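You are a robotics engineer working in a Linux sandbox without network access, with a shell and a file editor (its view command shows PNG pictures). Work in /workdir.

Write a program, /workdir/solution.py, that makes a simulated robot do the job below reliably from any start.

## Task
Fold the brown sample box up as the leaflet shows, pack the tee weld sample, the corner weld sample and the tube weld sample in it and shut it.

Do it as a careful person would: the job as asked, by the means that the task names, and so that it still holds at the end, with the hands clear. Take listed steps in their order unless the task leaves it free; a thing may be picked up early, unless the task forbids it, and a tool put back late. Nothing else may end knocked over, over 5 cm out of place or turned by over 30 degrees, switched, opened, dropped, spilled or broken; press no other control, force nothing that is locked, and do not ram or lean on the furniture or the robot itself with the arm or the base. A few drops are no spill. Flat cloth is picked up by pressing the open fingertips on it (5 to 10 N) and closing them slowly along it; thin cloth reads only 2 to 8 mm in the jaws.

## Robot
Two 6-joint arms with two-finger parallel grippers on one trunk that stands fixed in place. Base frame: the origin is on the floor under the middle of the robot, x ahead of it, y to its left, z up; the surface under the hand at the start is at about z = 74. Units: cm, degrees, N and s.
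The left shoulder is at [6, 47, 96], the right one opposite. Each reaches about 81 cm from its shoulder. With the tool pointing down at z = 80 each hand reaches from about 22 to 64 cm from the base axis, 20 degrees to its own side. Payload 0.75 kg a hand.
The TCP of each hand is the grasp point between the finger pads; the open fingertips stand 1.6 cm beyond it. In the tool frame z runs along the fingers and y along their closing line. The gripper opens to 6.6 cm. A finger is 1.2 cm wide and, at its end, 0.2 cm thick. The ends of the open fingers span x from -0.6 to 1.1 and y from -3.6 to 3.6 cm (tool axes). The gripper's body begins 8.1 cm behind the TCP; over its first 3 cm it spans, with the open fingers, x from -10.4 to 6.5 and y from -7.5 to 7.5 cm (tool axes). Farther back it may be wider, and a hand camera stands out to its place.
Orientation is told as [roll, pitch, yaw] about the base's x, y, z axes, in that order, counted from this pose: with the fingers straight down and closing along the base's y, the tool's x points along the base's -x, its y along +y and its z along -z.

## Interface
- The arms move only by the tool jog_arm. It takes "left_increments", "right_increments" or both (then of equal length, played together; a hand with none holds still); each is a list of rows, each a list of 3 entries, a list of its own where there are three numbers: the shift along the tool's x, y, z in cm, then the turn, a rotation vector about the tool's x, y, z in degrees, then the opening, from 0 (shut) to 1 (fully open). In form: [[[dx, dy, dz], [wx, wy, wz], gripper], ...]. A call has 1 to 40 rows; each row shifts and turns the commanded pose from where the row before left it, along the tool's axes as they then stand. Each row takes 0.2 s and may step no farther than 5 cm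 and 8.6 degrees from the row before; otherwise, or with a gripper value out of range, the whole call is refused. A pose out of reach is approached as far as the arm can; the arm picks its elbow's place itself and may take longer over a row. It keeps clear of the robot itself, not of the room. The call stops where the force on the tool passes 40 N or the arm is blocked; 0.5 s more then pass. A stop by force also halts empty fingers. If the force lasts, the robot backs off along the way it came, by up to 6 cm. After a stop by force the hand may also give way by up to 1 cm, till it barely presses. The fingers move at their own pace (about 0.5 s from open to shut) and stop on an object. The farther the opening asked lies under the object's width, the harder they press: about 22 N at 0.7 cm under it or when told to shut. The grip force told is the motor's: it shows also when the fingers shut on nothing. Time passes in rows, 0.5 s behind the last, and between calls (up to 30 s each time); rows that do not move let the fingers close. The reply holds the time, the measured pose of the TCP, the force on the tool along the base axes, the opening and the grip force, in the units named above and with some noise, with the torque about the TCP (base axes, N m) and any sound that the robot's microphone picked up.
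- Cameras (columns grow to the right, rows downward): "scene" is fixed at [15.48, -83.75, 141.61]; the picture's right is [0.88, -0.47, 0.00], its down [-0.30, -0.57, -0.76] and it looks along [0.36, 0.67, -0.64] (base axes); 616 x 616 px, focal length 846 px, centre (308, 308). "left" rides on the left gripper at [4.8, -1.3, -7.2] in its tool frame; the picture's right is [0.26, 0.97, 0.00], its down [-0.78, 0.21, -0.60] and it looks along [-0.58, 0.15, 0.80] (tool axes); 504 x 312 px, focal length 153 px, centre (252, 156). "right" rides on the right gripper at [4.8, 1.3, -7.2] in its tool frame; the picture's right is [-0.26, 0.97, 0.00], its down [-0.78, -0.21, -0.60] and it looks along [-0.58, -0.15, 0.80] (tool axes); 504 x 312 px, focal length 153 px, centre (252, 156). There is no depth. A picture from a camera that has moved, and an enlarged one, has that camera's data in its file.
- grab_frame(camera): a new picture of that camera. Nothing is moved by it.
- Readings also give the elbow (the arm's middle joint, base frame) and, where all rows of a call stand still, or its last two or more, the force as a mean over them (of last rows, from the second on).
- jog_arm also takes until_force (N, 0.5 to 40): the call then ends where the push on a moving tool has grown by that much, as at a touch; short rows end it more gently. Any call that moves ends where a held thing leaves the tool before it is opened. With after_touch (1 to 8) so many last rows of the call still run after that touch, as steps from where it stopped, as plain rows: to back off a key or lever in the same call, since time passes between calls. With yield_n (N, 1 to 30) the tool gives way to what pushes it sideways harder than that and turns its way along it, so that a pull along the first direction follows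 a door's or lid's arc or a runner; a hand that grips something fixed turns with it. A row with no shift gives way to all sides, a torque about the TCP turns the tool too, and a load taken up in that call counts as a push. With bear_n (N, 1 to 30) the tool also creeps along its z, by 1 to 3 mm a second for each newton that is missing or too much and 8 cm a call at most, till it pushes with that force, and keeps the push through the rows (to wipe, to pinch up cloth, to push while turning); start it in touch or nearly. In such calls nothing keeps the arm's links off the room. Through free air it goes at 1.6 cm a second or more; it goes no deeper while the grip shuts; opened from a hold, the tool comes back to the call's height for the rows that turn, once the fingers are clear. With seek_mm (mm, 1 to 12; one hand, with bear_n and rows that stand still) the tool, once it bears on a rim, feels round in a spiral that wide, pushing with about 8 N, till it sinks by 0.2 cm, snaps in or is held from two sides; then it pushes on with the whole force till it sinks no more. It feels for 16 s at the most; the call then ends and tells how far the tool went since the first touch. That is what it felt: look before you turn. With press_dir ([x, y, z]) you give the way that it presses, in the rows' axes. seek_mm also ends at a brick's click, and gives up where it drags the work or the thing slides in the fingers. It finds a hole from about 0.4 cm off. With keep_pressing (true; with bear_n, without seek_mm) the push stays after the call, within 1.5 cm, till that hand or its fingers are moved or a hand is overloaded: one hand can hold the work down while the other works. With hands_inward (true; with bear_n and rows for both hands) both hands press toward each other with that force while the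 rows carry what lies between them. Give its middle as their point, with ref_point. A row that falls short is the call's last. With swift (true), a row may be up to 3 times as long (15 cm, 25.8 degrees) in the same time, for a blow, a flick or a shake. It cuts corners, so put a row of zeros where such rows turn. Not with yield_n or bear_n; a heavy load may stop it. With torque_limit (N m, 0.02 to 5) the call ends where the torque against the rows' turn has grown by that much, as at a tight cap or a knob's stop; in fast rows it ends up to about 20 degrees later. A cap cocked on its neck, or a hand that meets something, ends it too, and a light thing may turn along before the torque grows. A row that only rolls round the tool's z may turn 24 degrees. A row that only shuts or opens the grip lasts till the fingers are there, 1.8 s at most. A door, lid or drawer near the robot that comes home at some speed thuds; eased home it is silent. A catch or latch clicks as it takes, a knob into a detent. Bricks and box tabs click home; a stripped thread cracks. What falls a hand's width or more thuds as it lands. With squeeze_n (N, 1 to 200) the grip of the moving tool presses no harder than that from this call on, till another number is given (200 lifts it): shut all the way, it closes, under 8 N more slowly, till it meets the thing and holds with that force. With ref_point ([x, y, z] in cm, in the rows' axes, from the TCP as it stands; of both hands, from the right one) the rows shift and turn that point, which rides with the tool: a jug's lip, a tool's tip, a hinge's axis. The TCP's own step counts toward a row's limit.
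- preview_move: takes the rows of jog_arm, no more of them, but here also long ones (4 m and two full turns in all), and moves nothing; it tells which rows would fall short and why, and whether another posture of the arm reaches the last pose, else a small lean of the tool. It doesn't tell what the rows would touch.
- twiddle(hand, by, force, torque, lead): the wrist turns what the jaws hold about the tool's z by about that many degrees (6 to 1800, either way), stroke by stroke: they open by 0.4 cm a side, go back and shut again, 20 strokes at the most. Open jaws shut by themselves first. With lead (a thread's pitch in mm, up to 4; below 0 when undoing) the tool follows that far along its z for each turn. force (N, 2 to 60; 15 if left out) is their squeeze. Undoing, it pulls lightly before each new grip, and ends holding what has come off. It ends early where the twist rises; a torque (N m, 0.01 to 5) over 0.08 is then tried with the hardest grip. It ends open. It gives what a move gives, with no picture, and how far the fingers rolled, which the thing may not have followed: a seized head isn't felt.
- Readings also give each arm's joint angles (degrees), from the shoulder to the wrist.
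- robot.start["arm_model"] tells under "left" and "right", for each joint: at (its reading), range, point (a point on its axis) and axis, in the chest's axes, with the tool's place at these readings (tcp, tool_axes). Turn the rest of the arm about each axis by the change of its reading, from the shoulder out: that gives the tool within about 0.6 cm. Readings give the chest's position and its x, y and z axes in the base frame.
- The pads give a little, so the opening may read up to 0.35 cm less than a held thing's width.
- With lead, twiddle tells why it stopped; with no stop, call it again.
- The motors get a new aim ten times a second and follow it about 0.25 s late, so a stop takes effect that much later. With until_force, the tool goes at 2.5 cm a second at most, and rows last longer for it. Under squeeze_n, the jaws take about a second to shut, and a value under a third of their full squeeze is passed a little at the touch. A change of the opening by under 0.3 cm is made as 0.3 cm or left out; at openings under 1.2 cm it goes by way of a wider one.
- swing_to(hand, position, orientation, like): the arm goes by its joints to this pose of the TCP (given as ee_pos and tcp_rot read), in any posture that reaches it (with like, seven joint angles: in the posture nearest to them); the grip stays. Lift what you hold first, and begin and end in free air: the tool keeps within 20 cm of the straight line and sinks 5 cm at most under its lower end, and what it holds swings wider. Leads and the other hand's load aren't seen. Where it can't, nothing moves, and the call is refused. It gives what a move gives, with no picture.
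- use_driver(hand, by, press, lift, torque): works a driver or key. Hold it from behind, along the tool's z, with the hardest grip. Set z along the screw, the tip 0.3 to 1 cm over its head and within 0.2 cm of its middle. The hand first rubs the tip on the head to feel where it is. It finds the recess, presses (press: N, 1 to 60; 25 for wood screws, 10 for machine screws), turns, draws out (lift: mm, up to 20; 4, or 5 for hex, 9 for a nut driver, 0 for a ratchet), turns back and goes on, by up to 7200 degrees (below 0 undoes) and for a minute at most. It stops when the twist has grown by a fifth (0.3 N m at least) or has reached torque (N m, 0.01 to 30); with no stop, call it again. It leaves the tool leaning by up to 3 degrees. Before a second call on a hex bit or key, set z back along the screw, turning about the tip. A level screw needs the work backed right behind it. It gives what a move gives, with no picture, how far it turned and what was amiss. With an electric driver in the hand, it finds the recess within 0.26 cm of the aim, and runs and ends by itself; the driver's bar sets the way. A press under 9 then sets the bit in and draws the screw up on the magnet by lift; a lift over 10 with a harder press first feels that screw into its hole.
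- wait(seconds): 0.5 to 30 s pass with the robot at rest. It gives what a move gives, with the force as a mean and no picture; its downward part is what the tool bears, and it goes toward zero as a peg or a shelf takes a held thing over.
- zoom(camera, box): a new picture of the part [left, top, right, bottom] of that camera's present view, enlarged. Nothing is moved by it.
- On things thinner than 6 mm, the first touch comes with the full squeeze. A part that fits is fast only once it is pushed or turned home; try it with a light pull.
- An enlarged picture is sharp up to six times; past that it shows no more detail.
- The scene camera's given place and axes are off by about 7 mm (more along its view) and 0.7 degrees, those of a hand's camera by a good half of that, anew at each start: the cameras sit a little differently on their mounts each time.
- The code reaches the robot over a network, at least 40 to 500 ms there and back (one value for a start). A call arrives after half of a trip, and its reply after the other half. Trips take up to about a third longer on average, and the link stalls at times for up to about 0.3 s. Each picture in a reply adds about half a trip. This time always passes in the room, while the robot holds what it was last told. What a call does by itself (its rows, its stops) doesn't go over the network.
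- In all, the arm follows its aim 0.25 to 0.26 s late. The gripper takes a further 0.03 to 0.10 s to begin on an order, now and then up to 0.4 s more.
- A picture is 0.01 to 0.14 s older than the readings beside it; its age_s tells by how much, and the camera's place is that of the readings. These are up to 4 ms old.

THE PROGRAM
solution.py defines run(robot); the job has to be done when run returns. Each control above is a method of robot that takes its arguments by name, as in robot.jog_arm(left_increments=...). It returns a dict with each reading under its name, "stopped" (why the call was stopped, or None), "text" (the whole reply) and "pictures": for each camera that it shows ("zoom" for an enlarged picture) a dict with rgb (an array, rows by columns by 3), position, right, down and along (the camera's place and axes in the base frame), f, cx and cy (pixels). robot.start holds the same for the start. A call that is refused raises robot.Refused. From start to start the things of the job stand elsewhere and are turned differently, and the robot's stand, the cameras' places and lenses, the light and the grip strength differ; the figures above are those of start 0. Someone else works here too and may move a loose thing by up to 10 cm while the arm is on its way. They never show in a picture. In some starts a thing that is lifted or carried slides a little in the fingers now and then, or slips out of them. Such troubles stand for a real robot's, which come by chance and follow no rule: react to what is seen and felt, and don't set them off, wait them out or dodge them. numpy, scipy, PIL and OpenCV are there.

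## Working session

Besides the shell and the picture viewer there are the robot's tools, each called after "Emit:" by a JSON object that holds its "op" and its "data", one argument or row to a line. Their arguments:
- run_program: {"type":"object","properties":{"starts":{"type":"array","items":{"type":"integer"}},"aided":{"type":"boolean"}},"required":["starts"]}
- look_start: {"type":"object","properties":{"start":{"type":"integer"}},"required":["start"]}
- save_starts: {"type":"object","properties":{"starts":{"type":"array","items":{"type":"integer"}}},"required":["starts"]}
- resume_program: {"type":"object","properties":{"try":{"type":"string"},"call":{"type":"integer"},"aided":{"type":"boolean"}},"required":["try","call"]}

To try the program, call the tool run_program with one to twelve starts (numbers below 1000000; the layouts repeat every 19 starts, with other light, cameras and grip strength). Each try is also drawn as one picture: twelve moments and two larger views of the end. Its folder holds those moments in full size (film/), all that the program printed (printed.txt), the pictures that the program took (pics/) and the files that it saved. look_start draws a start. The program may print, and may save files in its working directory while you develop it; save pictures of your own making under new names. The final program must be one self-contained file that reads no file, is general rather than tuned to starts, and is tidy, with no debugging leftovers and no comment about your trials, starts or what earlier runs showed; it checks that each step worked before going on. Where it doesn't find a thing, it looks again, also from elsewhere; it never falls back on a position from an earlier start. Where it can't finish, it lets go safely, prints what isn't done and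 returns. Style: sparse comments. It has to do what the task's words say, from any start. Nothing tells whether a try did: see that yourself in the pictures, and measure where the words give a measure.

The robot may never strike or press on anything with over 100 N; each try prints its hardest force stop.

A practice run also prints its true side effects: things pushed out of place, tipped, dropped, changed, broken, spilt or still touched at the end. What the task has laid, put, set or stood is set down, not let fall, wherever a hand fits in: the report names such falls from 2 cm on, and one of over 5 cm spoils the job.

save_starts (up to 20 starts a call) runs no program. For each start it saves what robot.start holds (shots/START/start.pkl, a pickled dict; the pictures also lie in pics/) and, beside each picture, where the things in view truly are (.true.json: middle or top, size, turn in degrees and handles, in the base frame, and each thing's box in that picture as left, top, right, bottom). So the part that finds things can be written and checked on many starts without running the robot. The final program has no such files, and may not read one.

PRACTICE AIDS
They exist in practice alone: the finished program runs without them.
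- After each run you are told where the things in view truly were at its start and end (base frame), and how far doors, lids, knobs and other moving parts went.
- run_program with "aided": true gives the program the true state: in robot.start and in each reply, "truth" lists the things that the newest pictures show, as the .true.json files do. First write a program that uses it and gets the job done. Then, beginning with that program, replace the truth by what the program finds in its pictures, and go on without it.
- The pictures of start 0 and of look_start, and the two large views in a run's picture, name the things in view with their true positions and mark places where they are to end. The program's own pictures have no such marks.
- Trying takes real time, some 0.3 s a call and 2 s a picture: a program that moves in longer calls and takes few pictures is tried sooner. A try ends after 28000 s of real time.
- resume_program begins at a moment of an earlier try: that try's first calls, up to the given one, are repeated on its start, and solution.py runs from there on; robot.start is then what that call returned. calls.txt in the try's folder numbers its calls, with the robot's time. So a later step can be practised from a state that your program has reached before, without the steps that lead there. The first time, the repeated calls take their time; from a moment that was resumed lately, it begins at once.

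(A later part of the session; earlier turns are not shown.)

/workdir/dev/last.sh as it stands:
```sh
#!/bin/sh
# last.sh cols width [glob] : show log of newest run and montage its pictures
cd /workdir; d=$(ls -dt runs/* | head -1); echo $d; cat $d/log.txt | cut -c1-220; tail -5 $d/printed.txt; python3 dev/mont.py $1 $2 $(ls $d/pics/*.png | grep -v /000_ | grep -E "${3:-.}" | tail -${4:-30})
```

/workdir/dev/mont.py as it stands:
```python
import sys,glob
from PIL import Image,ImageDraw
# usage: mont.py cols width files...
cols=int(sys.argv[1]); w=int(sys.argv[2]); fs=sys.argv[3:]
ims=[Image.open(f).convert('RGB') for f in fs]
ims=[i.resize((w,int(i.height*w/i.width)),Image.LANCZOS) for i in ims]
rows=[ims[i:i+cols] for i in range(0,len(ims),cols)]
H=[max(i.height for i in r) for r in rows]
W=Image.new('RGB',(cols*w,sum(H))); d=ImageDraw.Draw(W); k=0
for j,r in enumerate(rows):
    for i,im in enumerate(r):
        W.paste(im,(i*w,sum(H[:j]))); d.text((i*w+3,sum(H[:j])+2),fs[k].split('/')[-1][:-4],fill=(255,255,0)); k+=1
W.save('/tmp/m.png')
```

```bash
cd /workdir && dev/last.sh 4 450 'left|right' 8
```

```text
runs/024_start8
share right 6 margin 3 hold [-6.    0.    0.62] [-0.32  0.56  0.77] [ 0.34  0.82 -0.45]
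relook ('left', 'right') [-0.1  -0.1  -0.06] 182 50 {}
lean 8 tilt 10 z 0 fz 3 F 8 tan 1 step 0.3 [ 0.56 -0.11 -0.04] [-0.21 -0.08 -0.11] [-0.37  0.58  0.  ] -> 9.7
lean 8 tilt 10 z 0 fz 3 F 5 tan 1 step 0.3 [ 0.38 -0.12 -0.04] [-0.32 -0.08  0.04] [-0.37  0.49  0.02] -> 8.8
lean 8 tilt 10 z 0 fz 3 F 3 tan 1 step 0.3 [ 0.3  -0.13 -0.17] [-0.32 -0.08 -0.14] [-0.35  0.43 -0.15] -> 7.5
lean 8 tilt 0 z 0 fz 3 F 8 tan 1 step 0.3 [ 0.55 -0.12 -0.  ] [-0.4  -0.07  0.12] [-0.52  0.43 -0.05] -> 7.7
lean 8 tilt 0 z 0 fz 3 F 5 tan 1 step 0.3 [ 0.48 -0.09 -0.32] [-0.5  -0.08 -0.03] [-0.54  0.4  -0.04] -> 7.0
lean 3 tilt 0 z 0 fz 3 F 5 tan 1 step 0.3 [ 0.46 -0.13 -0.15] [-0.49 -0.1  -0.03] [-0.52  0.49 -0.09] -> 8.4
lean 20 tilt 0 z 0 fz 3 F 5 tan 1 step 0.3 [ 0.72 -0.1   0.05] [-0.53  0.02  0.1 ] [-0.59  0.59  0.1 ] -> 8.8
lean 8 tilt 0 z 0 fz 3 F 5 tan 1 step 0.1 [ 0.53 -0.13 -0.11] [-0.5  -0.07  0.  ] [-0.57  0.49 -0.02] -> 8.7
lean 8 tilt 0 z 0 fz 3 F 5 tan 1 step 0.8 [ 0.65 -0.11 -0.04] [-0.55 -0.09  0.09] [-0.58  0.52 -0.06] -> 8.9
share left 1 margin 3 hold [3.   0.   0.62] [ 0.56 -0.32  0.77] [ 0.12 -0.88 -0.45]
relook ('left', 'right') [-0.65 -0.02 -0.97] 168 25 {}
lean 8 tilt 10 z 0 fz 3 F 8 tan 1 step 0.3 [ 0.59  0.06 -0.01] [-0.9   0.12 -0.49] [-1.46  0.24 -0.73] -> 0.2
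  popped 8 10 0 3 5 [ 0.62  0.07 -0.04] [-1.77  0.43 -1.25]
  popped 8 10 0 3 3 [ 0.43  0.08 -0.12] [-1.17  0.32 -0.92]
  popped 8 0 0 3 8 [ 0.42  0.08 -0.11] [-1.55  0.26 -1.58]
  popped 8 0 0 3 5 [ 0.62  0.06 -0.21] [-1.93  0.5  -1.42]
  popped 3 0 0 3 5 [ 0.55  0.05 -0.08] [-1.51  0.22 -1.23]
  popped 20 0 0 3 5 [ 0.39  0.64 -0.09] [-1.77  1.1  -1.01]
  popped 8 0 0 3 5 [ 0.41  0.3  -0.2 ] [-1.84  0.67 -1.44]
  popped 8 0 0 3 5 [ 0.62  0.08 -0.2 ] [-1.53  0.28 -1.24]
```

```bash
cd /workdir && ls && ls src dev && wc -l src/*.py dev/*.py
```

```text
__pycache__
dev
pics
runs
shots
solution.py
src
start0
dev:
base.py
blank.py
dbg.py
e1.py
e10.py
e11.py
e2.py
e3.py
e4.py
e5.py
e6.py
e7.py
e8.py
e9.py
f1.py
f2.py
fake.py
geom.py
kin.py
last.sh
leaflets.pkl
lib.py
lib0.py
mk.sh
mont.py
outl.py
pnp.py
rect.py
t1.py
t10.py
t11.py
t2.py
t3.py
t4.py
t5.py
t6.py
t7.py
t8.py
t9.py
top.py
u1.py
u2.py
u3.py
u4.py
u5.py
u6.py
u7.py

src:
a_math.py
b_arm.py
c_box.py
d_sight.py
e_job.py
f_fold.py
    66 src/a_math.py
   203 src/b_arm.py
    94 src/c_box.py
   231 src/d_sight.py
   165 src/e_job.py
   227 src/f_fold.py
    21 dev/base.py
    12 dev/blank.py
    49 dev/dbg.py
    28 dev/e1.py
    18 dev/e10.py
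    36 dev/e11.py
    13 dev/e2.py
    24 dev/e3.py
    23 dev/e4.py
    19 dev/e5.py
    15 dev/e6.py
    27 dev/e7.py
    19 dev/e8.py
    20 dev/e9.py
     9 dev/f1.py
    22 dev/f2.py
    25 dev/fake.py
    15 dev/geom.py
    32 dev/kin.py
    21 dev/lib.py
    68 dev/lib0.py
    13 dev/mont.py
    20 dev/outl.py
    43 dev/pnp.py
    26 dev/rect.py
     8 dev/t1.py
    17 dev/t10.py
    11 dev/t11.py
    22 dev/t2.py
    13 dev/t3.py
    23 dev/t4.py
    11 dev/t5.py
    37 dev/t6.py
     8 dev/t7.py
    19 dev/t8.py
    17 dev/t9.py
    15 dev/top.py
    16 dev/u1.py
    14 dev/u2.py
     8 dev/u3.py
     7 dev/u4.py
    12 dev/u5.py
    14 dev/u6.py
    13 dev/u7.py
  1889 total
```

```bash
cd /workdir && cat src/a_math.py src/b_arm.py
```

```text
from itertools import product

import numpy as np
import cv2
from scipy.ndimage import distance_transform_edt, map_coordinates
from scipy.optimize import least_squares
from scipy.spatial.transform import Rotation

HANDS = ('left', 'right')
UP = np.array([0., 0., 1.])


def vec(*a):
    return np.array(a, float)


def unit(v):
    v = np.asarray(v, float)
    return v / np.linalg.norm(v)


def sin(deg):
    return np.sin(np.radians(deg))


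def cos(deg):
    return np.cos(np.radians(deg))


def turn(deg):
    return cv2.Rodrigues(np.radians(np.asarray(deg, float)))[0]


def turn_of(R):
    return np.degrees(Rotation.from_matrix(R).as_rotvec())


def wrap(deg):
    return (deg + 180) % 360 - 180


def rx(deg):
    c, s = cos(deg), sin(deg)
    return np.array([[1, 0, 0], [0, c, -s], [0, s, c]])


def ry(deg):
    c, s = cos(deg), sin(deg)
    return np.array([[c, 0, s], [0, 1, 0], [-s, 0, c]])


def rz(deg):
    c, s = cos(deg), sin(deg)
    return np.array([[c, -s, 0], [s, c, 0], [0, 0, 1]])


def axes(z, y):
    z = unit(z)
    y = unit(y - z * np.dot(y, z))
    return np.stack([np.cross(y, z), y, z], 1)


class Trouble(Exception):
    pass


# ---------------------------------------------------------------- arms

DOWN = np.diag([-1., 1., -1.])
UPPER, UPPER_BEND, FORE, WRIST = 30.59, 11.23, 30.0, 19.98
TIP = vec(0.45, 0, 1.61)
SPAN = 6.6
FRICTION = vec(0.26, 0.63, 0.45, 0.15, 0.14, 0.26)
STIFFNESS = vec(43, 265, 227, 10, 37, 10.4)
LIMITS = np.array([[-170, 170], [-100, 68], [5, 174], [-170, 170], [5, 123], [-171, 171]])
HAND_BALLS = np.array([(-0.45, 0, -11.7, 3.8), (-0.45, 4.8, -11.7, 3.3), (-0.45, -4.8, -11.7, 3.3), (4.5, 0, -9.4, 2.0),
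                       (-8.7, 0, -13.2, 3.2), (-4.5, 0, -15, 2.5), (-0.45, 0, -17, 3.6), (-0.45, 0, -21.6, 3.6)])
FINGER_BALLS = np.array([(0, 0, -1.2, 0.8), (0, 0.2, -3.2, 1.5), (-0.2, 0.6, -6.2, 2.5)])


class Arm:
    """Kinematics and state of one arm. Poses are those of the middle of the fingertips."""

    def __init__(self, name, reading):
        self.name = name
        self.side = 1 if name == 'left' else -1
        self.shoulder = np.add(reading['chest position'], reading['arm_model'][name]['point'][1])
        self.offset, self.mount = np.zeros(6), np.zeros(6)
        self.sag = np.zeros(6)
        self.heading = np.zeros(6)
        self.read(reading)
        picture, (p, R) = reading['pictures'][name], self.told
        self.camera = ((picture['position'] - p) @ R - TIP, R.T @ np.stack([picture[k] for k in ('right', 'down', 'along')], 1))
        self.cmd = self.told
        self.grip = min(1., self.gap / SPAN)
        self.goal = self.pose()
        self.push = np.zeros(3)
        self.bend = np.zeros(6)

    def read(self, r):
        a, s = r[self.name + '_joint angles'], -self.side
        rough = vec(s * a[0], a[1], a[3], s * a[4], a[5], s * a[6])
        R = Rotation.from_euler('xyz', r[self.name + '_tcp_rot'], degrees=True).as_matrix() @ DOWN
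        self.told = (vec(*r[self.name + '_ee_pos']), R)
        fine = self.ik(self.told[0] + R @ TIP, R, rough)
        self.q = fine if fine is not None and np.abs(fine - rough).max() < 0.4 else rough
        self.gap = r[self.name + '_finger_gap']
        self.force = vec(*r[self.name + '_wrist_force'])

    def chain(self, q):
        A = rz(q[0])
        elbow = self.shoulder + A @ ry(q[1] + UPPER_BEND)[:, 2] * UPPER
        F = A @ ry(q[1] + q[2] - 90)
        return elbow, elbow + F[:, 0] * FORE, F @ rx(q[3]) @ ry(q[4]) @ rx(q[5]) @ ry(90)

    def fk(self, q):
        _, wrist, R = self.chain(q)
        return wrist + R @ (TIP + [0, 0, WRIST]), R

    def ik(self, p, R, near):
        d = p - R @ (TIP + [0, 0, WRIST]) - self.shoulder
        r, far = np.hypot(d[0], d[1]), np.linalg.norm(d)
        if not 8 < far < UPPER + FORE - 0.1:
            return None
        waist = np.degrees(np.arctan2(d[1], d[0]))
        upper = np.degrees(np.arctan2(r, d[2]) - np.arccos((UPPER**2 + far**2 - FORE**2) / (2 * UPPER * far)))
        bend = 180 - np.degrees(np.arccos((UPPER**2 + FORE**2 - far**2) / (2 * UPPER * FORE)))
        M = (rz(waist) @ ry(upper + bend - 90)).T @ R @ ry(-90)
        options = []
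        for s in (1, -1):
            w = np.degrees([np.arctan2(s * M[1, 0], -s * M[2, 0]), s * np.arccos(np.clip(M[0, 0], -1, 1)),
                            np.arctan2(s * M[0, 1], s * M[0, 2])])
            options.append(np.r_[waist, upper - UPPER_BEND, bend + UPPER_BEND, near[3:] + wrap(w - near[3:])])
        return min(options, key=lambda q: np.abs(q - near).sum())

    def solve(self, p, R):
        """The joint angles for a pose with the wrist bent the usual way, or None."""
        q = self.ik(p, R, vec(0, 0, 0, 0, 400, 0))
        if q is not None:
            q = wrap(q)
            if q[4] < 0:
                q[3:] = wrap(q[3] + 180), -q[4], wrap(q[5] + 180)
        return q

    def ease(self, q):
        """How many degrees a posture stays away from the joints' ends and from a stretched arm or wrist."""
        return -99 if q is None else min((q - LIMITS[:, 0]).min(), (LIMITS[:, 1] - q).min(), q[2] - 25, q[4] - 12)

    def balls(self, q, grip):
        elbow, wrist, R = self.chain(q)
        half = FINGER_BALLS + [0, grip * SPAN / 2, 0, 0]
        hand = np.r_[half, half * [1, -1, 1, 1], HAND_BALLS]
        hand[:, :3] = wrist + (hand[:, :3] + TIP + [0, 0, WRIST]) @ R.T
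        return np.r_[hand, [(*(wrist + (elbow - wrist) * t), 4.5) for t in (0.25, 0.5, 0.75, 1)]]

    def pose(self):
        return self.fk(self.q + self.offset)

    def give(self, q, push):
        """How far the joints yield when the fingertips push with this force."""
        p = self.fk(q)[0]
        J = np.array([self.fk(q + 0.01 * e)[0] - p for e in np.eye(6)]) / np.radians(0.01) / 100
        return np.degrees(J @ push / STIFFNESS)

    def rows(self, path):
        """Rows that lead through the poses, with joint friction and sag made up for."""
        q, out = self.q, []
        for p, R, grip, push in path:
            want = self.ik(p, R, q + self.offset)
            if want is None:
                raise Trouble('the %s hand cannot reach %s' % (self.name, np.round(p)))
            bend = self.give(want, push) if push.any() else np.zeros(6)
            want = want - self.offset
            self.heading = np.clip(self.heading + (want - q + bend - self.bend) / 0.06, -1, 1)
            q, self.bend, self.push = want, bend, push
            P, Q = self.fk(q + bend + self.sag + FRICTION * self.heading)
            P = P - Q @ TIP
            out.append([(self.cmd[1].T @ (P - self.cmd[0])).tolist(), turn_of(self.cmd[1].T @ Q).tolist(), float(grip)])
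            self.cmd, self.goal, self.grip = (P, Q), (p, R), grip
        return out

    def resume(self):
        self.cmd, self.goal, self.heading = self.told, self.pose(), np.zeros(6)
        self.push, self.bend = np.zeros(3), np.zeros(6)

    def lag(self):
        q = self.ik(self.cmd[0] + self.cmd[1] @ TIP, self.cmd[1], self.q)
        return np.zeros(6) if q is None else q - self.q

    def learn_sag(self, before):
        moved = (np.abs(self.q - before) > 1.0) & (np.abs(self.heading) > 0.99)
        self.sag += 0.4 * moved * np.clip(self.lag() - FRICTION * self.heading - self.sag, -1.5, 1.5)


class Rig:
    def __init__(self, robot):
        self.robot = robot
        self.arms = {h: Arm(h, robot.start) for h in HANDS}
        self.reply = robot.start

    def __getitem__(self, hand):
        return self.arms[hand]

    def take(self, reply):
        self.reply = reply
        for arm in self.arms.values():
            arm.read(reply)

    def move(self, ways, step=1.5, spin=6., free=False, rest=0, **options):
        """Moves the hands together through their waypoints (p, R, opening, push); None keeps a value."""
        last = {h: (*self[h].goal, self[h].grip, self[h].push) for h in ways}
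        paths = {h: [] for h in ways}
        for k in range(max(map(len, ways.values()))):
            ends, n = {}, 1
            for h, way in ways.items():
                point = tuple(way[k]) if k < len(way) else ()
                ends[h] = [old if new is None else new for old, new in zip(last[h], (point + (None,) * 4))]
                n = max(n, int(np.ceil(max(np.linalg.norm(ends[h][0] - last[h][0]) / step,
                                           np.linalg.norm(turn_of(last[h][1].T @ ends[h][1])) / spin,
                                           np.linalg.norm(ends[h][3] - last[h][3]) / 3))))
            for h, (P, Q, G, F) in ends.items():
                p, R, g, f = last[h]
                w = turn_of(R.T @ Q)
                paths[h] += [(p + (P - p) * t, R @ turn(w * t), g + (G - g) * t, f + (F - f) * t)
                             for t in np.arange(1, n + 1) / n]
                last[h] = (P, Q, G, F)
        return self.play({h: path + path[-1:] * rest for h, path in paths.items()}, free, **options)

    def play(self, paths, free=False, **options):
        for i in range(0, max(map(len, paths.values())), 40):
            before = {h: self[h].q for h in paths}
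            rows = {h + '_increments': self[h].rows(path[i:i + 40]) for h, path in paths.items()}
            self.take(self.robot.jog_arm(**rows, **options))
            if self.reply['stopped']:
                note('stopped:', self.reply['stopped'])
                for h in paths:
                    self[h].resume()
                return False
            if free:
                for h in paths:
                    self[h].learn_sag(before[h])
        return True

    def swing(self, hand, p, R):
        arm = self[hand]
        q = arm.ik(p, R, arm.q + arm.offset)
        if q is None:
            raise Trouble('the %s hand cannot reach %s' % (hand, np.round(p)))
        P, Q = arm.fk(q - arm.offset)
        P, s = P - Q @ TIP, -arm.side
        rpy = Rotation.from_matrix(Q @ DOWN.T).as_euler('xyz', degrees=True)
        self.take(self.robot.swing_to(hand=hand, position=P.tolist(), orientation=rpy.tolist(),
                                      like=[s * q[0], q[1], 0., q[2], s * q[3], q[4], s * q[5]]))
        arm.resume()
        if not self.reply['stopped']:
            arm.cmd, arm.goal = (P, Q), (p, R)

    def settle(self, hands, within=0.12):
        for _ in range(3):
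            off = [h for h in hands if np.linalg.norm(self[h].pose()[0] - self[h].goal[0]) > within]
            if not off:
                break
            for h in off:
                arm = self[h]
                miss = arm.ik(*arm.goal, arm.q + arm.offset) - arm.offset - arm.q
                arm.sag += 0.5 * np.clip(miss, -0.6, 0.6) * (miss * arm.heading > 0)
            self.move({h: [()] for h in off})
```

```bash
cd /workdir && cat src/c_box.py src/d_sight.py
```

```text
# ---------------------------------------------------------------- the box

TABLE = 74.0
HALF_CARD = 0.15
SIDE_X, SIDE_END, EAR_Y, WALL_Y, HEIGHT = 9.15, 13.05, 5.32, 5.65, 3.91
TOP_Y, INNER_Y, INNER_END = 9.56, 10.24, 13.81
WING_X, WING_END, FLAP_Y, FLAP_END = 8.77, 11.83, 19.87, 22.9


def mirrored(half):
    return half + [(-x, y) for x, y in half[::-1]]


def blank_panels():
    """Per panel: parent, direction away from its crease, the crease's distance, outline on the flat blank."""
    panels = {
        'base': (None, None, 0, mirrored([(SIDE_X, -WALL_Y), (SIDE_X, WALL_Y)])),
        'front': ('base', (0, -1), WALL_Y, mirrored([(9.27, -TOP_Y), (9.27, -6.18), (SIDE_X, -WALL_Y)])),
        'top': ('front', (0, -1), TOP_Y, mirrored([(8.85, -INNER_Y), (8.85, -TOP_Y)])),
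        'inner': ('top', (0, -1), INNER_Y, mirrored([(8.56, -INNER_END), (8.85, -INNER_Y)])),
        'back': ('base', (0, 1), WALL_Y, mirrored([(SIDE_X, WALL_Y), (SIDE_X, TOP_Y)])),
        'lid': ('back', (0, 1), TOP_Y, mirrored([(WING_X, TOP_Y), (WING_X, FLAP_Y)])),
        'flap': ('lid', (0, 1), FLAP_Y, mirrored([(8.2, FLAP_Y), (7.08, FLAP_END)]))}
    for s in (1, -1):
        for name, parent, away, crease, outline in (
                ('side', 'base', (s, 0), SIDE_X, [(SIDE_X, -5.33), (SIDE_END, -5.33), (SIDE_END, 5.33), (SIDE_X, 5.33)]),
                ('front ear', ('side', s), (0, -1), EAR_Y,
                 [(9.47, -10.27), (11.82, -10.27), (12.85, -8.28), (12.85, -EAR_Y), (9.47, -EAR_Y)]),
                ('back ear', ('side', s), (0, 1), EAR_Y, [(9.48, EAR_Y), (12.85, EAR_Y), (12.85, 7.95), (11.87, 9.9), (9.48, 9.9)]),
                ('tab', 'inner', None, 0, [(3.46, -14.11), (6.57, -14.11), (6.75, -INNER_END), (3.29, -INNER_END)]),
                ('wing', 'lid', (s, 0), WING_X, [(WING_X, 10.15), (9.35, 10.3), (9.97, 10.71), (10.61, 11.42), (11.23, 12.32),
                                                 (WING_END, 13.56), (WING_END, 17.94), (WING_X, 19.13)])):
            panels[name, s] = (parent, away, crease, [(s * x, y) for x, y in outline][::s])
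    return panels


class Panel:
    def __init__(self, parent, away, crease, outline):
        self.parent, self.away = parent, away and vec(*away, 0)
        self.pivot = away and self.away * crease + UP * HALF_CARD
        self.corners = np.c_[outline, np.full(len(outline), HALF_CARD)]
        sides = np.roll(self.corners, -1, 0) - self.corners
        self.normals = np.array([unit(np.cross(d, UP)) for d in sides])
        counts = (np.linalg.norm(sides, axis=1) / 0.4).astype(int)
        self.rim = np.array([a + d * (i + 0.5) / n for a, d, n in zip(self.corners, sides, counts) for i in range(n)])
        self.rim_normals = np.repeat(self.normals, counts, 0)

    def holds(self, points):
        return (points @ self.normals.T < (self.corners * self.normals).sum(1)).all(-1)


PANELS = {name: Panel(*data) for name, data in blank_panels().items()}
CREASES = [name for name, panel in PANELS.items() if panel.away is not None]


class Box:
    """Place (x, y, yaw) and crease angles. Its own axes: X along the long side, Y towards the lid."""

    def __init__(self, place, angles=()):
        self.place = np.array(place, float)
        self.angles = {**dict.fromkeys(CREASES, 0.), **dict(angles)}
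        self.origin, self.axes = vec(*self.place[:2], TABLE), rz(self.place[2])

    def bent(self, angles):
        return Box(self.place, {**self.angles, **angles})

    def world(self, p):
        return self.origin + np.asarray(p, float) @ self.axes.T

    def local(self, p):
        return (np.asarray(p, float) - self.origin) @ self.axes

    def frames(self):
        frames = {None: (self.axes, self.origin)}
        for name, panel in PANELS.items():
            R, t = frames[panel.parent]
            if self.angles.get(name):
                Q = turn(np.cross(panel.away, UP) * self.angles[name])
                R, t = R @ Q, t + R @ (panel.pivot - Q @ panel.pivot)
            frames[name] = (R, t)
        del frames[None]
        return frames


def card_depth(frames, eye, rays):
    """How far along each ray the nearest panel lies."""
    depth = np.full(len(rays), np.inf)
    for name, (R, t) in frames.items():
        o, d = (eye - t) @ R, rays @ R
        far = (HALF_CARD - o[2]) / np.where(np.abs(d[:, 2]) < 1e-6, 1e-6, d[:, 2])
        depth = np.where((far > 0) & (far < depth) & PANELS[name].holds(o + d * far[:, None]), far, depth)
    return depth


# ---------------------------------------------------------------- pictures

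FINGER_EDGES = [[(0.96, 3.27, 1.61), (1.52, 4.31, -1.)], [(0.96, 3.27, 1.61), (-0.06, 3.27, 1.61)],
                [(-0.06, 3.27, 1.61), (-0.96, 3.51, -1.)]]


def sample(image, uv, order=1):
    return map_coordinates(image, [uv[..., 1] - 0.5, uv[..., 0] - 0.5], order=order)


class View:
    """A picture, sorted into card and table, with the pose that its camera is believed to have."""

    def __init__(self, picture, arm=None):
        self.f, self.centre, self.arm = picture['f'], vec(picture['cx'], picture['cy']), arm
        self.eye = vec(*picture['position'])
        self.axes = np.stack([picture['right'], picture['down'], picture['along']], 1)
        self.given = (self.eye, self.axes)
        if arm:
            p, R = arm.told
            self.q, self.gap = arm.q, arm.gap
            self.given = ((self.eye - p) @ R - TIP, R.T @ self.axes)
        self.rgb = picture['rgb'].astype(np.float32)
        r, g, b = cv2.split(cv2.GaussianBlur(self.rgb, (0, 0), 0.7))
        total = r + g + b + 1
        self.card = (r - b > 0.1 * total) & (r > g) & (g > b) & (r > 45)
        self.table = (g - r > 0.06 * total) & (b - r > 0.05 * total) & (total > 90)
        self.brown = self.card & (r - b > 0.15 * total)
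        self.paper = (r >= b - 0.02 * total) & (r - b < 0.12 * total) & (total > 270)
        self.kind = self.card.astype(np.float32) - self.table
        self.tone = self.rgb[..., 0] - 0.3 * self.rgb[..., 2]

    def pose(self, mount, offset=None):
        eye, axes_ = self.given[0] + mount[:3], turn(mount[3:]) @ self.given[1]
        if self.arm:
            p, R = self.arm.fk(self.q + offset)
            eye, axes_ = p + R @ eye, R @ axes_
        return eye, axes_

    def project(self, points, pose=None):
        eye, axes_ = pose or (self.eye, self.axes)
        d = (points - eye) @ axes_
        return self.centre + self.f * d[..., :2] / np.maximum(d[..., 2:], 0.01)

    def rays(self, uv):
        return np.c_[(uv - self.centre) / self.f, np.ones(len(uv))] @ self.axes.T

    def shows(self, uv, margin=0):
        return ((uv > margin) & (uv < vec(*self.card.shape[::-1]) - margin)).all(-1)

    def outline(self, frames):
        """Rim points that should stand out against the table: panel index, flat point, pixel and outward normal."""
        index, flat, here, beside, out = [], [], [], [], []
        for i, (name, (R, t)) in enumerate(frames.items()):
            rim, normals = PANELS[name].rim, PANELS[name].rim_normals
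            along = np.cross(UP, normals)
            away = np.cross(along, rim - (self.eye - t) @ R)
            away *= np.sign((away * normals).sum(1))[:, None]
            points = rim + np.outer(np.sign(away[:, 2]), UP * HALF_CARD)
            index += [i] * len(rim)
            flat.append(points)
            for store, p in ((here, points), (beside, points + 0.01 * along), (out, points + 1e-3 * away)):
                store.append(self.project(p @ R.T + t))
        index, flat, uv = np.array(index), np.concatenate(flat), np.concatenate(here)
        n = (np.concatenate(beside) - uv)[:, ::-1] * [1, -1]
        n *= (np.sign((n * (np.concatenate(out) - uv)).sum(1)) / (np.linalg.norm(n, axis=1) + 1e-9))[:, None]
        keep = self.shows(uv, 4)
        for step in (0.5, 3.5):
            keep[keep] = np.isinf(card_depth(frames, self.eye, self.rays(uv[keep] + step * n[keep])))
        return index[keep], flat[keep], uv[keep], n[keep]

    def edges(self, uv, n, reach):
        """The nearest step from card to table along each normal: how far off, and whether there is one."""
        s = np.arange(-reach - 3, reach + 3.1, 0.5)
        line = uv[:, None] + n[:, None] * s[:, None]
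        kind, tone = sample(self.kind, line, 0), sample(self.tone, line)
        drop = np.maximum(tone[:, 5:-7] - tone[:, 7:-5], 0) * (kind[:, 1:-11] > 0) * (kind[:, 11:-1] < 0)
        s = s[6:-6]
        nearest = s[np.where(drop > 4, np.abs(s), np.inf).argmin(1)]
        drop = drop * (np.abs(s - nearest[:, None]) < 3.1)
        weight = np.maximum(drop - 0.6 * drop.max(1, initial=0)[:, None], 0)
        return weight @ s / (weight.sum(1) + 1e-9), drop.max(1, initial=0) > 4


def align(views, model, spread, reaches):
    """Fits model(x) -> (box, camera poses) to the outlines. Gives x, its covariance, and outline points matched and missed."""
    x, spread = np.zeros(len(spread)), np.array(spread, float)
    for reach in reaches:
        box, poses = model(x)
        frames, pairs = box.frames(), []
        for view, pose in zip(views, poses):
            view.eye, view.axes = pose
            index, flat, uv, n = view.outline(frames)
            off, found = view.edges(uv, n, reach)
            pairs.append((index[found], flat[found], (uv + n * off[:, None])[found], n[found]))
        scale = max(0.5, reach / 5)

        def misses(x):
            box, poses = model(x)
            R, t = map(np.array, zip(*box.frames().values()))
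            return np.concatenate([((view.project(np.einsum('nij,nj->ni', R[index], flat) + t[index], pose) - uv) * n).sum(1)
                                   for view, pose, (index, flat, uv, n) in zip(views, poses, pairs)])

        for _ in range(3):
            miss = misses(x)
            weight = 1 / (scale**2 + miss**2) / 4
            J = np.array([misses(x + 1e-3 * e) - miss for e in np.eye(len(x))]).T * 1e3
            cover = np.linalg.inv(J.T * weight @ J + np.diag(spread**-2))
            x = x - cover @ (J.T * weight @ miss + x / spread**2)
    box, poses = model(x)
    frames, matched, missed = box.frames(), 0, 0
    for view, pose in zip(views, poses):
        view.eye, view.axes = pose
        _, _, uv, n = view.outline(frames)
        off, found = view.edges(uv, n, 2)
        matched += (found & (np.abs(off) < 1.2)).sum()
        missed += ((sample(view.kind, uv - 3 * n, 0) < 0) | (sample(view.kind, uv + 3 * n, 0) > 0)).sum()
    return x, cover, matched, missed


def place_camera(view, box, shift=2., twist=4., reaches=(40, 25, 15, 8, 4, 2, 2)):
    eye, axes_ = view.eye, view.axes
    return align([view], lambda x: (box, [(eye + x[:3], turn(x[3:]) @ axes_)]), [shift] * 3 + [twist] * 3, reaches)


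def place_box(views, box, loose=(), shift=1., reaches=(16, 8, 4, 2, 2)):
    """The box as the views show it; loose tells how many degrees each uncertain crease may be off."""
    loose, poses = dict(loose), [(view.eye, view.axes) for view in views]

    def model(x):
        return Box(box.place + x[:3], {**box.angles, **{k: box.angles[k] + d for k, d in zip(loose, x[3:])}}), poses

    x, cover, matched, missed = align(views, model, [shift, shift, 4 * shift, *loose.values()], reaches)
    return model(x)[0], matched, missed


GRID = np.stack(np.meshgrid(np.arange(0, 110, 0.5), np.arange(-75, 75, 0.5), [TABLE], indexing='ij'), -1)[:, :, 0]


def from_above(view, image, height=0.):
    return sample(image.astype(np.float32), view.project(GRID + UP * height))


def blank_guesses(views):
    """The likeliest place of the flat blank, and the likeliest with the lid the other way."""
    seen = sum(from_above(view, view.kind) for view in views)
    seen = np.pad(np.clip(seen, -1, 1), 54)
    cells = np.stack(np.meshgrid(*[np.arange(-54, 55) / 2] * 2, [0.], indexing='ij'), -1)[:, :, 0]
    guesses = []
    for yaw in range(0, 360, 4):
        shape = sum(panel.holds(cells @ rz(yaw)) for panel in PANELS.values()).clip(0, 1).astype(np.float32)
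        score = cv2.matchTemplate(seen, 2 * shape - cv2.dilate(shape, np.ones((11, 11))), cv2.TM_CCORR)
        guesses.append((score.max(), *GRID[np.unravel_index(score.argmax(), score.shape)][:2], wrap(yaw)))
    best = max(guesses)
    return [Box(g[1:]) for g in (best, max(g for g in guesses if abs(wrap(g[3] - best[3])) > 120))]


def find_leaflet(views):
    """Balls that cover the leaflet's board, known by its two large drawings and its foot on the table; or None."""
    across = np.arange(-20.5, 21, 0.5)
    drawn = (np.abs(across + 9.7) < 5) | (np.abs(across - 10.4) < 5)
    rows = [('table', 0, -1.2, across), ('paper', 0, 0.9, across), ('brown', 4, 2.3, across[drawn]), ('paper', 4, 2.3, across[~drawn])]
    maps = [np.pad(np.max([from_above(v, getattr(v, kind), z) for v in views], 0), 44) for kind, z, _, _ in rows]
    best = (0.,)
    for yaw in range(-180, 1, 3):
        score = 1
        for seen, (_, _, back, line) in zip(maps, rows):
            cells = np.round(2 * np.c_[line, np.full(len(line), back)] @ rz(yaw)[:2, :2].T).astype(int) + 44
            kernel = np.zeros((89, 89), np.float32)
            kernel[tuple(cells.T)] = 1
            score = score * cv2.matchTemplate(seen, kernel / kernel.sum(), cv2.TM_CCORR)
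        best = max(best, (score.max(), *GRID[np.unravel_index(score.argmax(), score.shape)], yaw))
    note('leaflet', np.round(best, 2))
    if best[0] < 0.15:
        return None
    face = np.array([(a, 0.5 * b + 2, 0.866 * b - 1) for a in np.linspace(-19, 19, 11) for b in np.linspace(1, 28, 8)])
    return np.c_[vec(*best[1:4]) + face @ rz(best[4]).T, np.full(len(face), 3.3)]


def finger_edges(views):
    """Points on the edges of the open fingers: where they are on the hand, their pixels and normals."""
    view = views[0]
    image = np.median([v.rgb[..., 1] for v in views], 0)
    ends = np.array([np.multiply(edge, [1, s, 1]) - TIP for s in (1, -1) for edge in FINGER_EDGES])
    points = ends[:, :1] + np.linspace(0.2, 0.7, 8)[:, None] * (ends[:, 1:] - ends[:, :1])
    inside = np.repeat([[(0.35, 3.6 * s, 0.3) - TIP] for s in (1, -1)], 3, 0)
    best = None
    for rise in np.arange(-1.2, 1.3, 0.2):
        pose = (view.given[0] + view.given[1][:, 2] * rise, view.given[1])
        uv = view.project(points, pose)
        n = np.array([unit(line[-1] - line[0])[::-1] * [1, -1] for line in uv])[:, None]
        n = n * np.sign(((uv - view.project(inside, pose)) * n).sum(-1))[..., None]
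        shifts = np.stack(np.meshgrid(*[np.arange(-26, 27.)] * 2), -1).reshape(-1, 1, 1, 2)
        score = (sample(image, uv + shifts + 1.5 * n) - sample(image, uv + shifts - 1.5 * n)).clip(-40, 40).mean((1, 2))
        if best is None or score.max() > best[0]:
            best = (score.max(), uv + shifts[score.argmax()], n)
    _, uv, n = best
    s = np.arange(-3, 3.1, 0.25)
    line = sample(image, uv[..., None, :] + n[..., None, :] * s[:, None])
    rise = line[..., 4:] - line[..., :-4]
    weight = np.maximum(rise - 0.6 * rise.max(-1, keepdims=True), 1e-9)
    return points, uv + n * (weight @ s[2:-2] / weight.sum(-1))[..., None], n


def calibrate(arms, sightings, boxes):
    """Joint offsets, camera mounts and the blank's places from (view, covariance, index of the place) sightings."""
    fingers = {h: finger_edges([v for v, _, _ in sightings if v.arm is arms[h] and v.gap > 6.4]) for h in HANDS}
    first = {h: next(v for v, _, _ in sightings if v.arm is arms[h]) for h in HANDS}
    noise = np.diag([0.08] * 3 + [0.2] * 3)**2
    whiten = [np.linalg.cholesky(np.linalg.inv(cover + noise)).T for _, cover, _ in sightings]
    spread = np.tile([2.5] * 6 + [0.5] * 3 + [0.4] * 3, 2)

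    def misses(x):
        own = dict(zip(HANDS, x[:24].reshape(2, 2, 6)))
        out = [x[:24] / spread]
        for (view, _, k), W in zip(sightings, whiten):
            box, (offset, mount) = Box(boxes[k].place + x[24 + 3 * k:27 + 3 * k]), own[view.arm.name]
            eye, axes_ = view.pose(mount, offset)
            out.append(W @ np.r_[boxes[k].world(box.local(eye)) - view.eye, turn_of(boxes[k].axes @ box.axes.T @ axes_ @ view.axes.T)])
        for h, (points, uv, n) in fingers.items():
            view, mount = first[h], own[h][1]
            out.append(((view.project(points, (view.given[0] + mount[:3], turn(mount[3:]) @ view.given[1])) - uv) * n).sum(-1).ravel() / 2)
        return np.concatenate(out)

    fit = least_squares(misses, np.zeros(24 + 3 * len(boxes)), loss='soft_l1', f_scale=1.5)
    for h, (offset, mount) in zip(HANDS, fit.x[:24].reshape(2, 2, 6)):
        arms[h].offset, arms[h].mount = offset, mount
    note('calibrated', fit.cost, 'of', len(fit.fun), fit.x)
    return [Box(box.place + d) for box, d in zip(boxes, fit.x[24:].reshape(-1, 3))]
```

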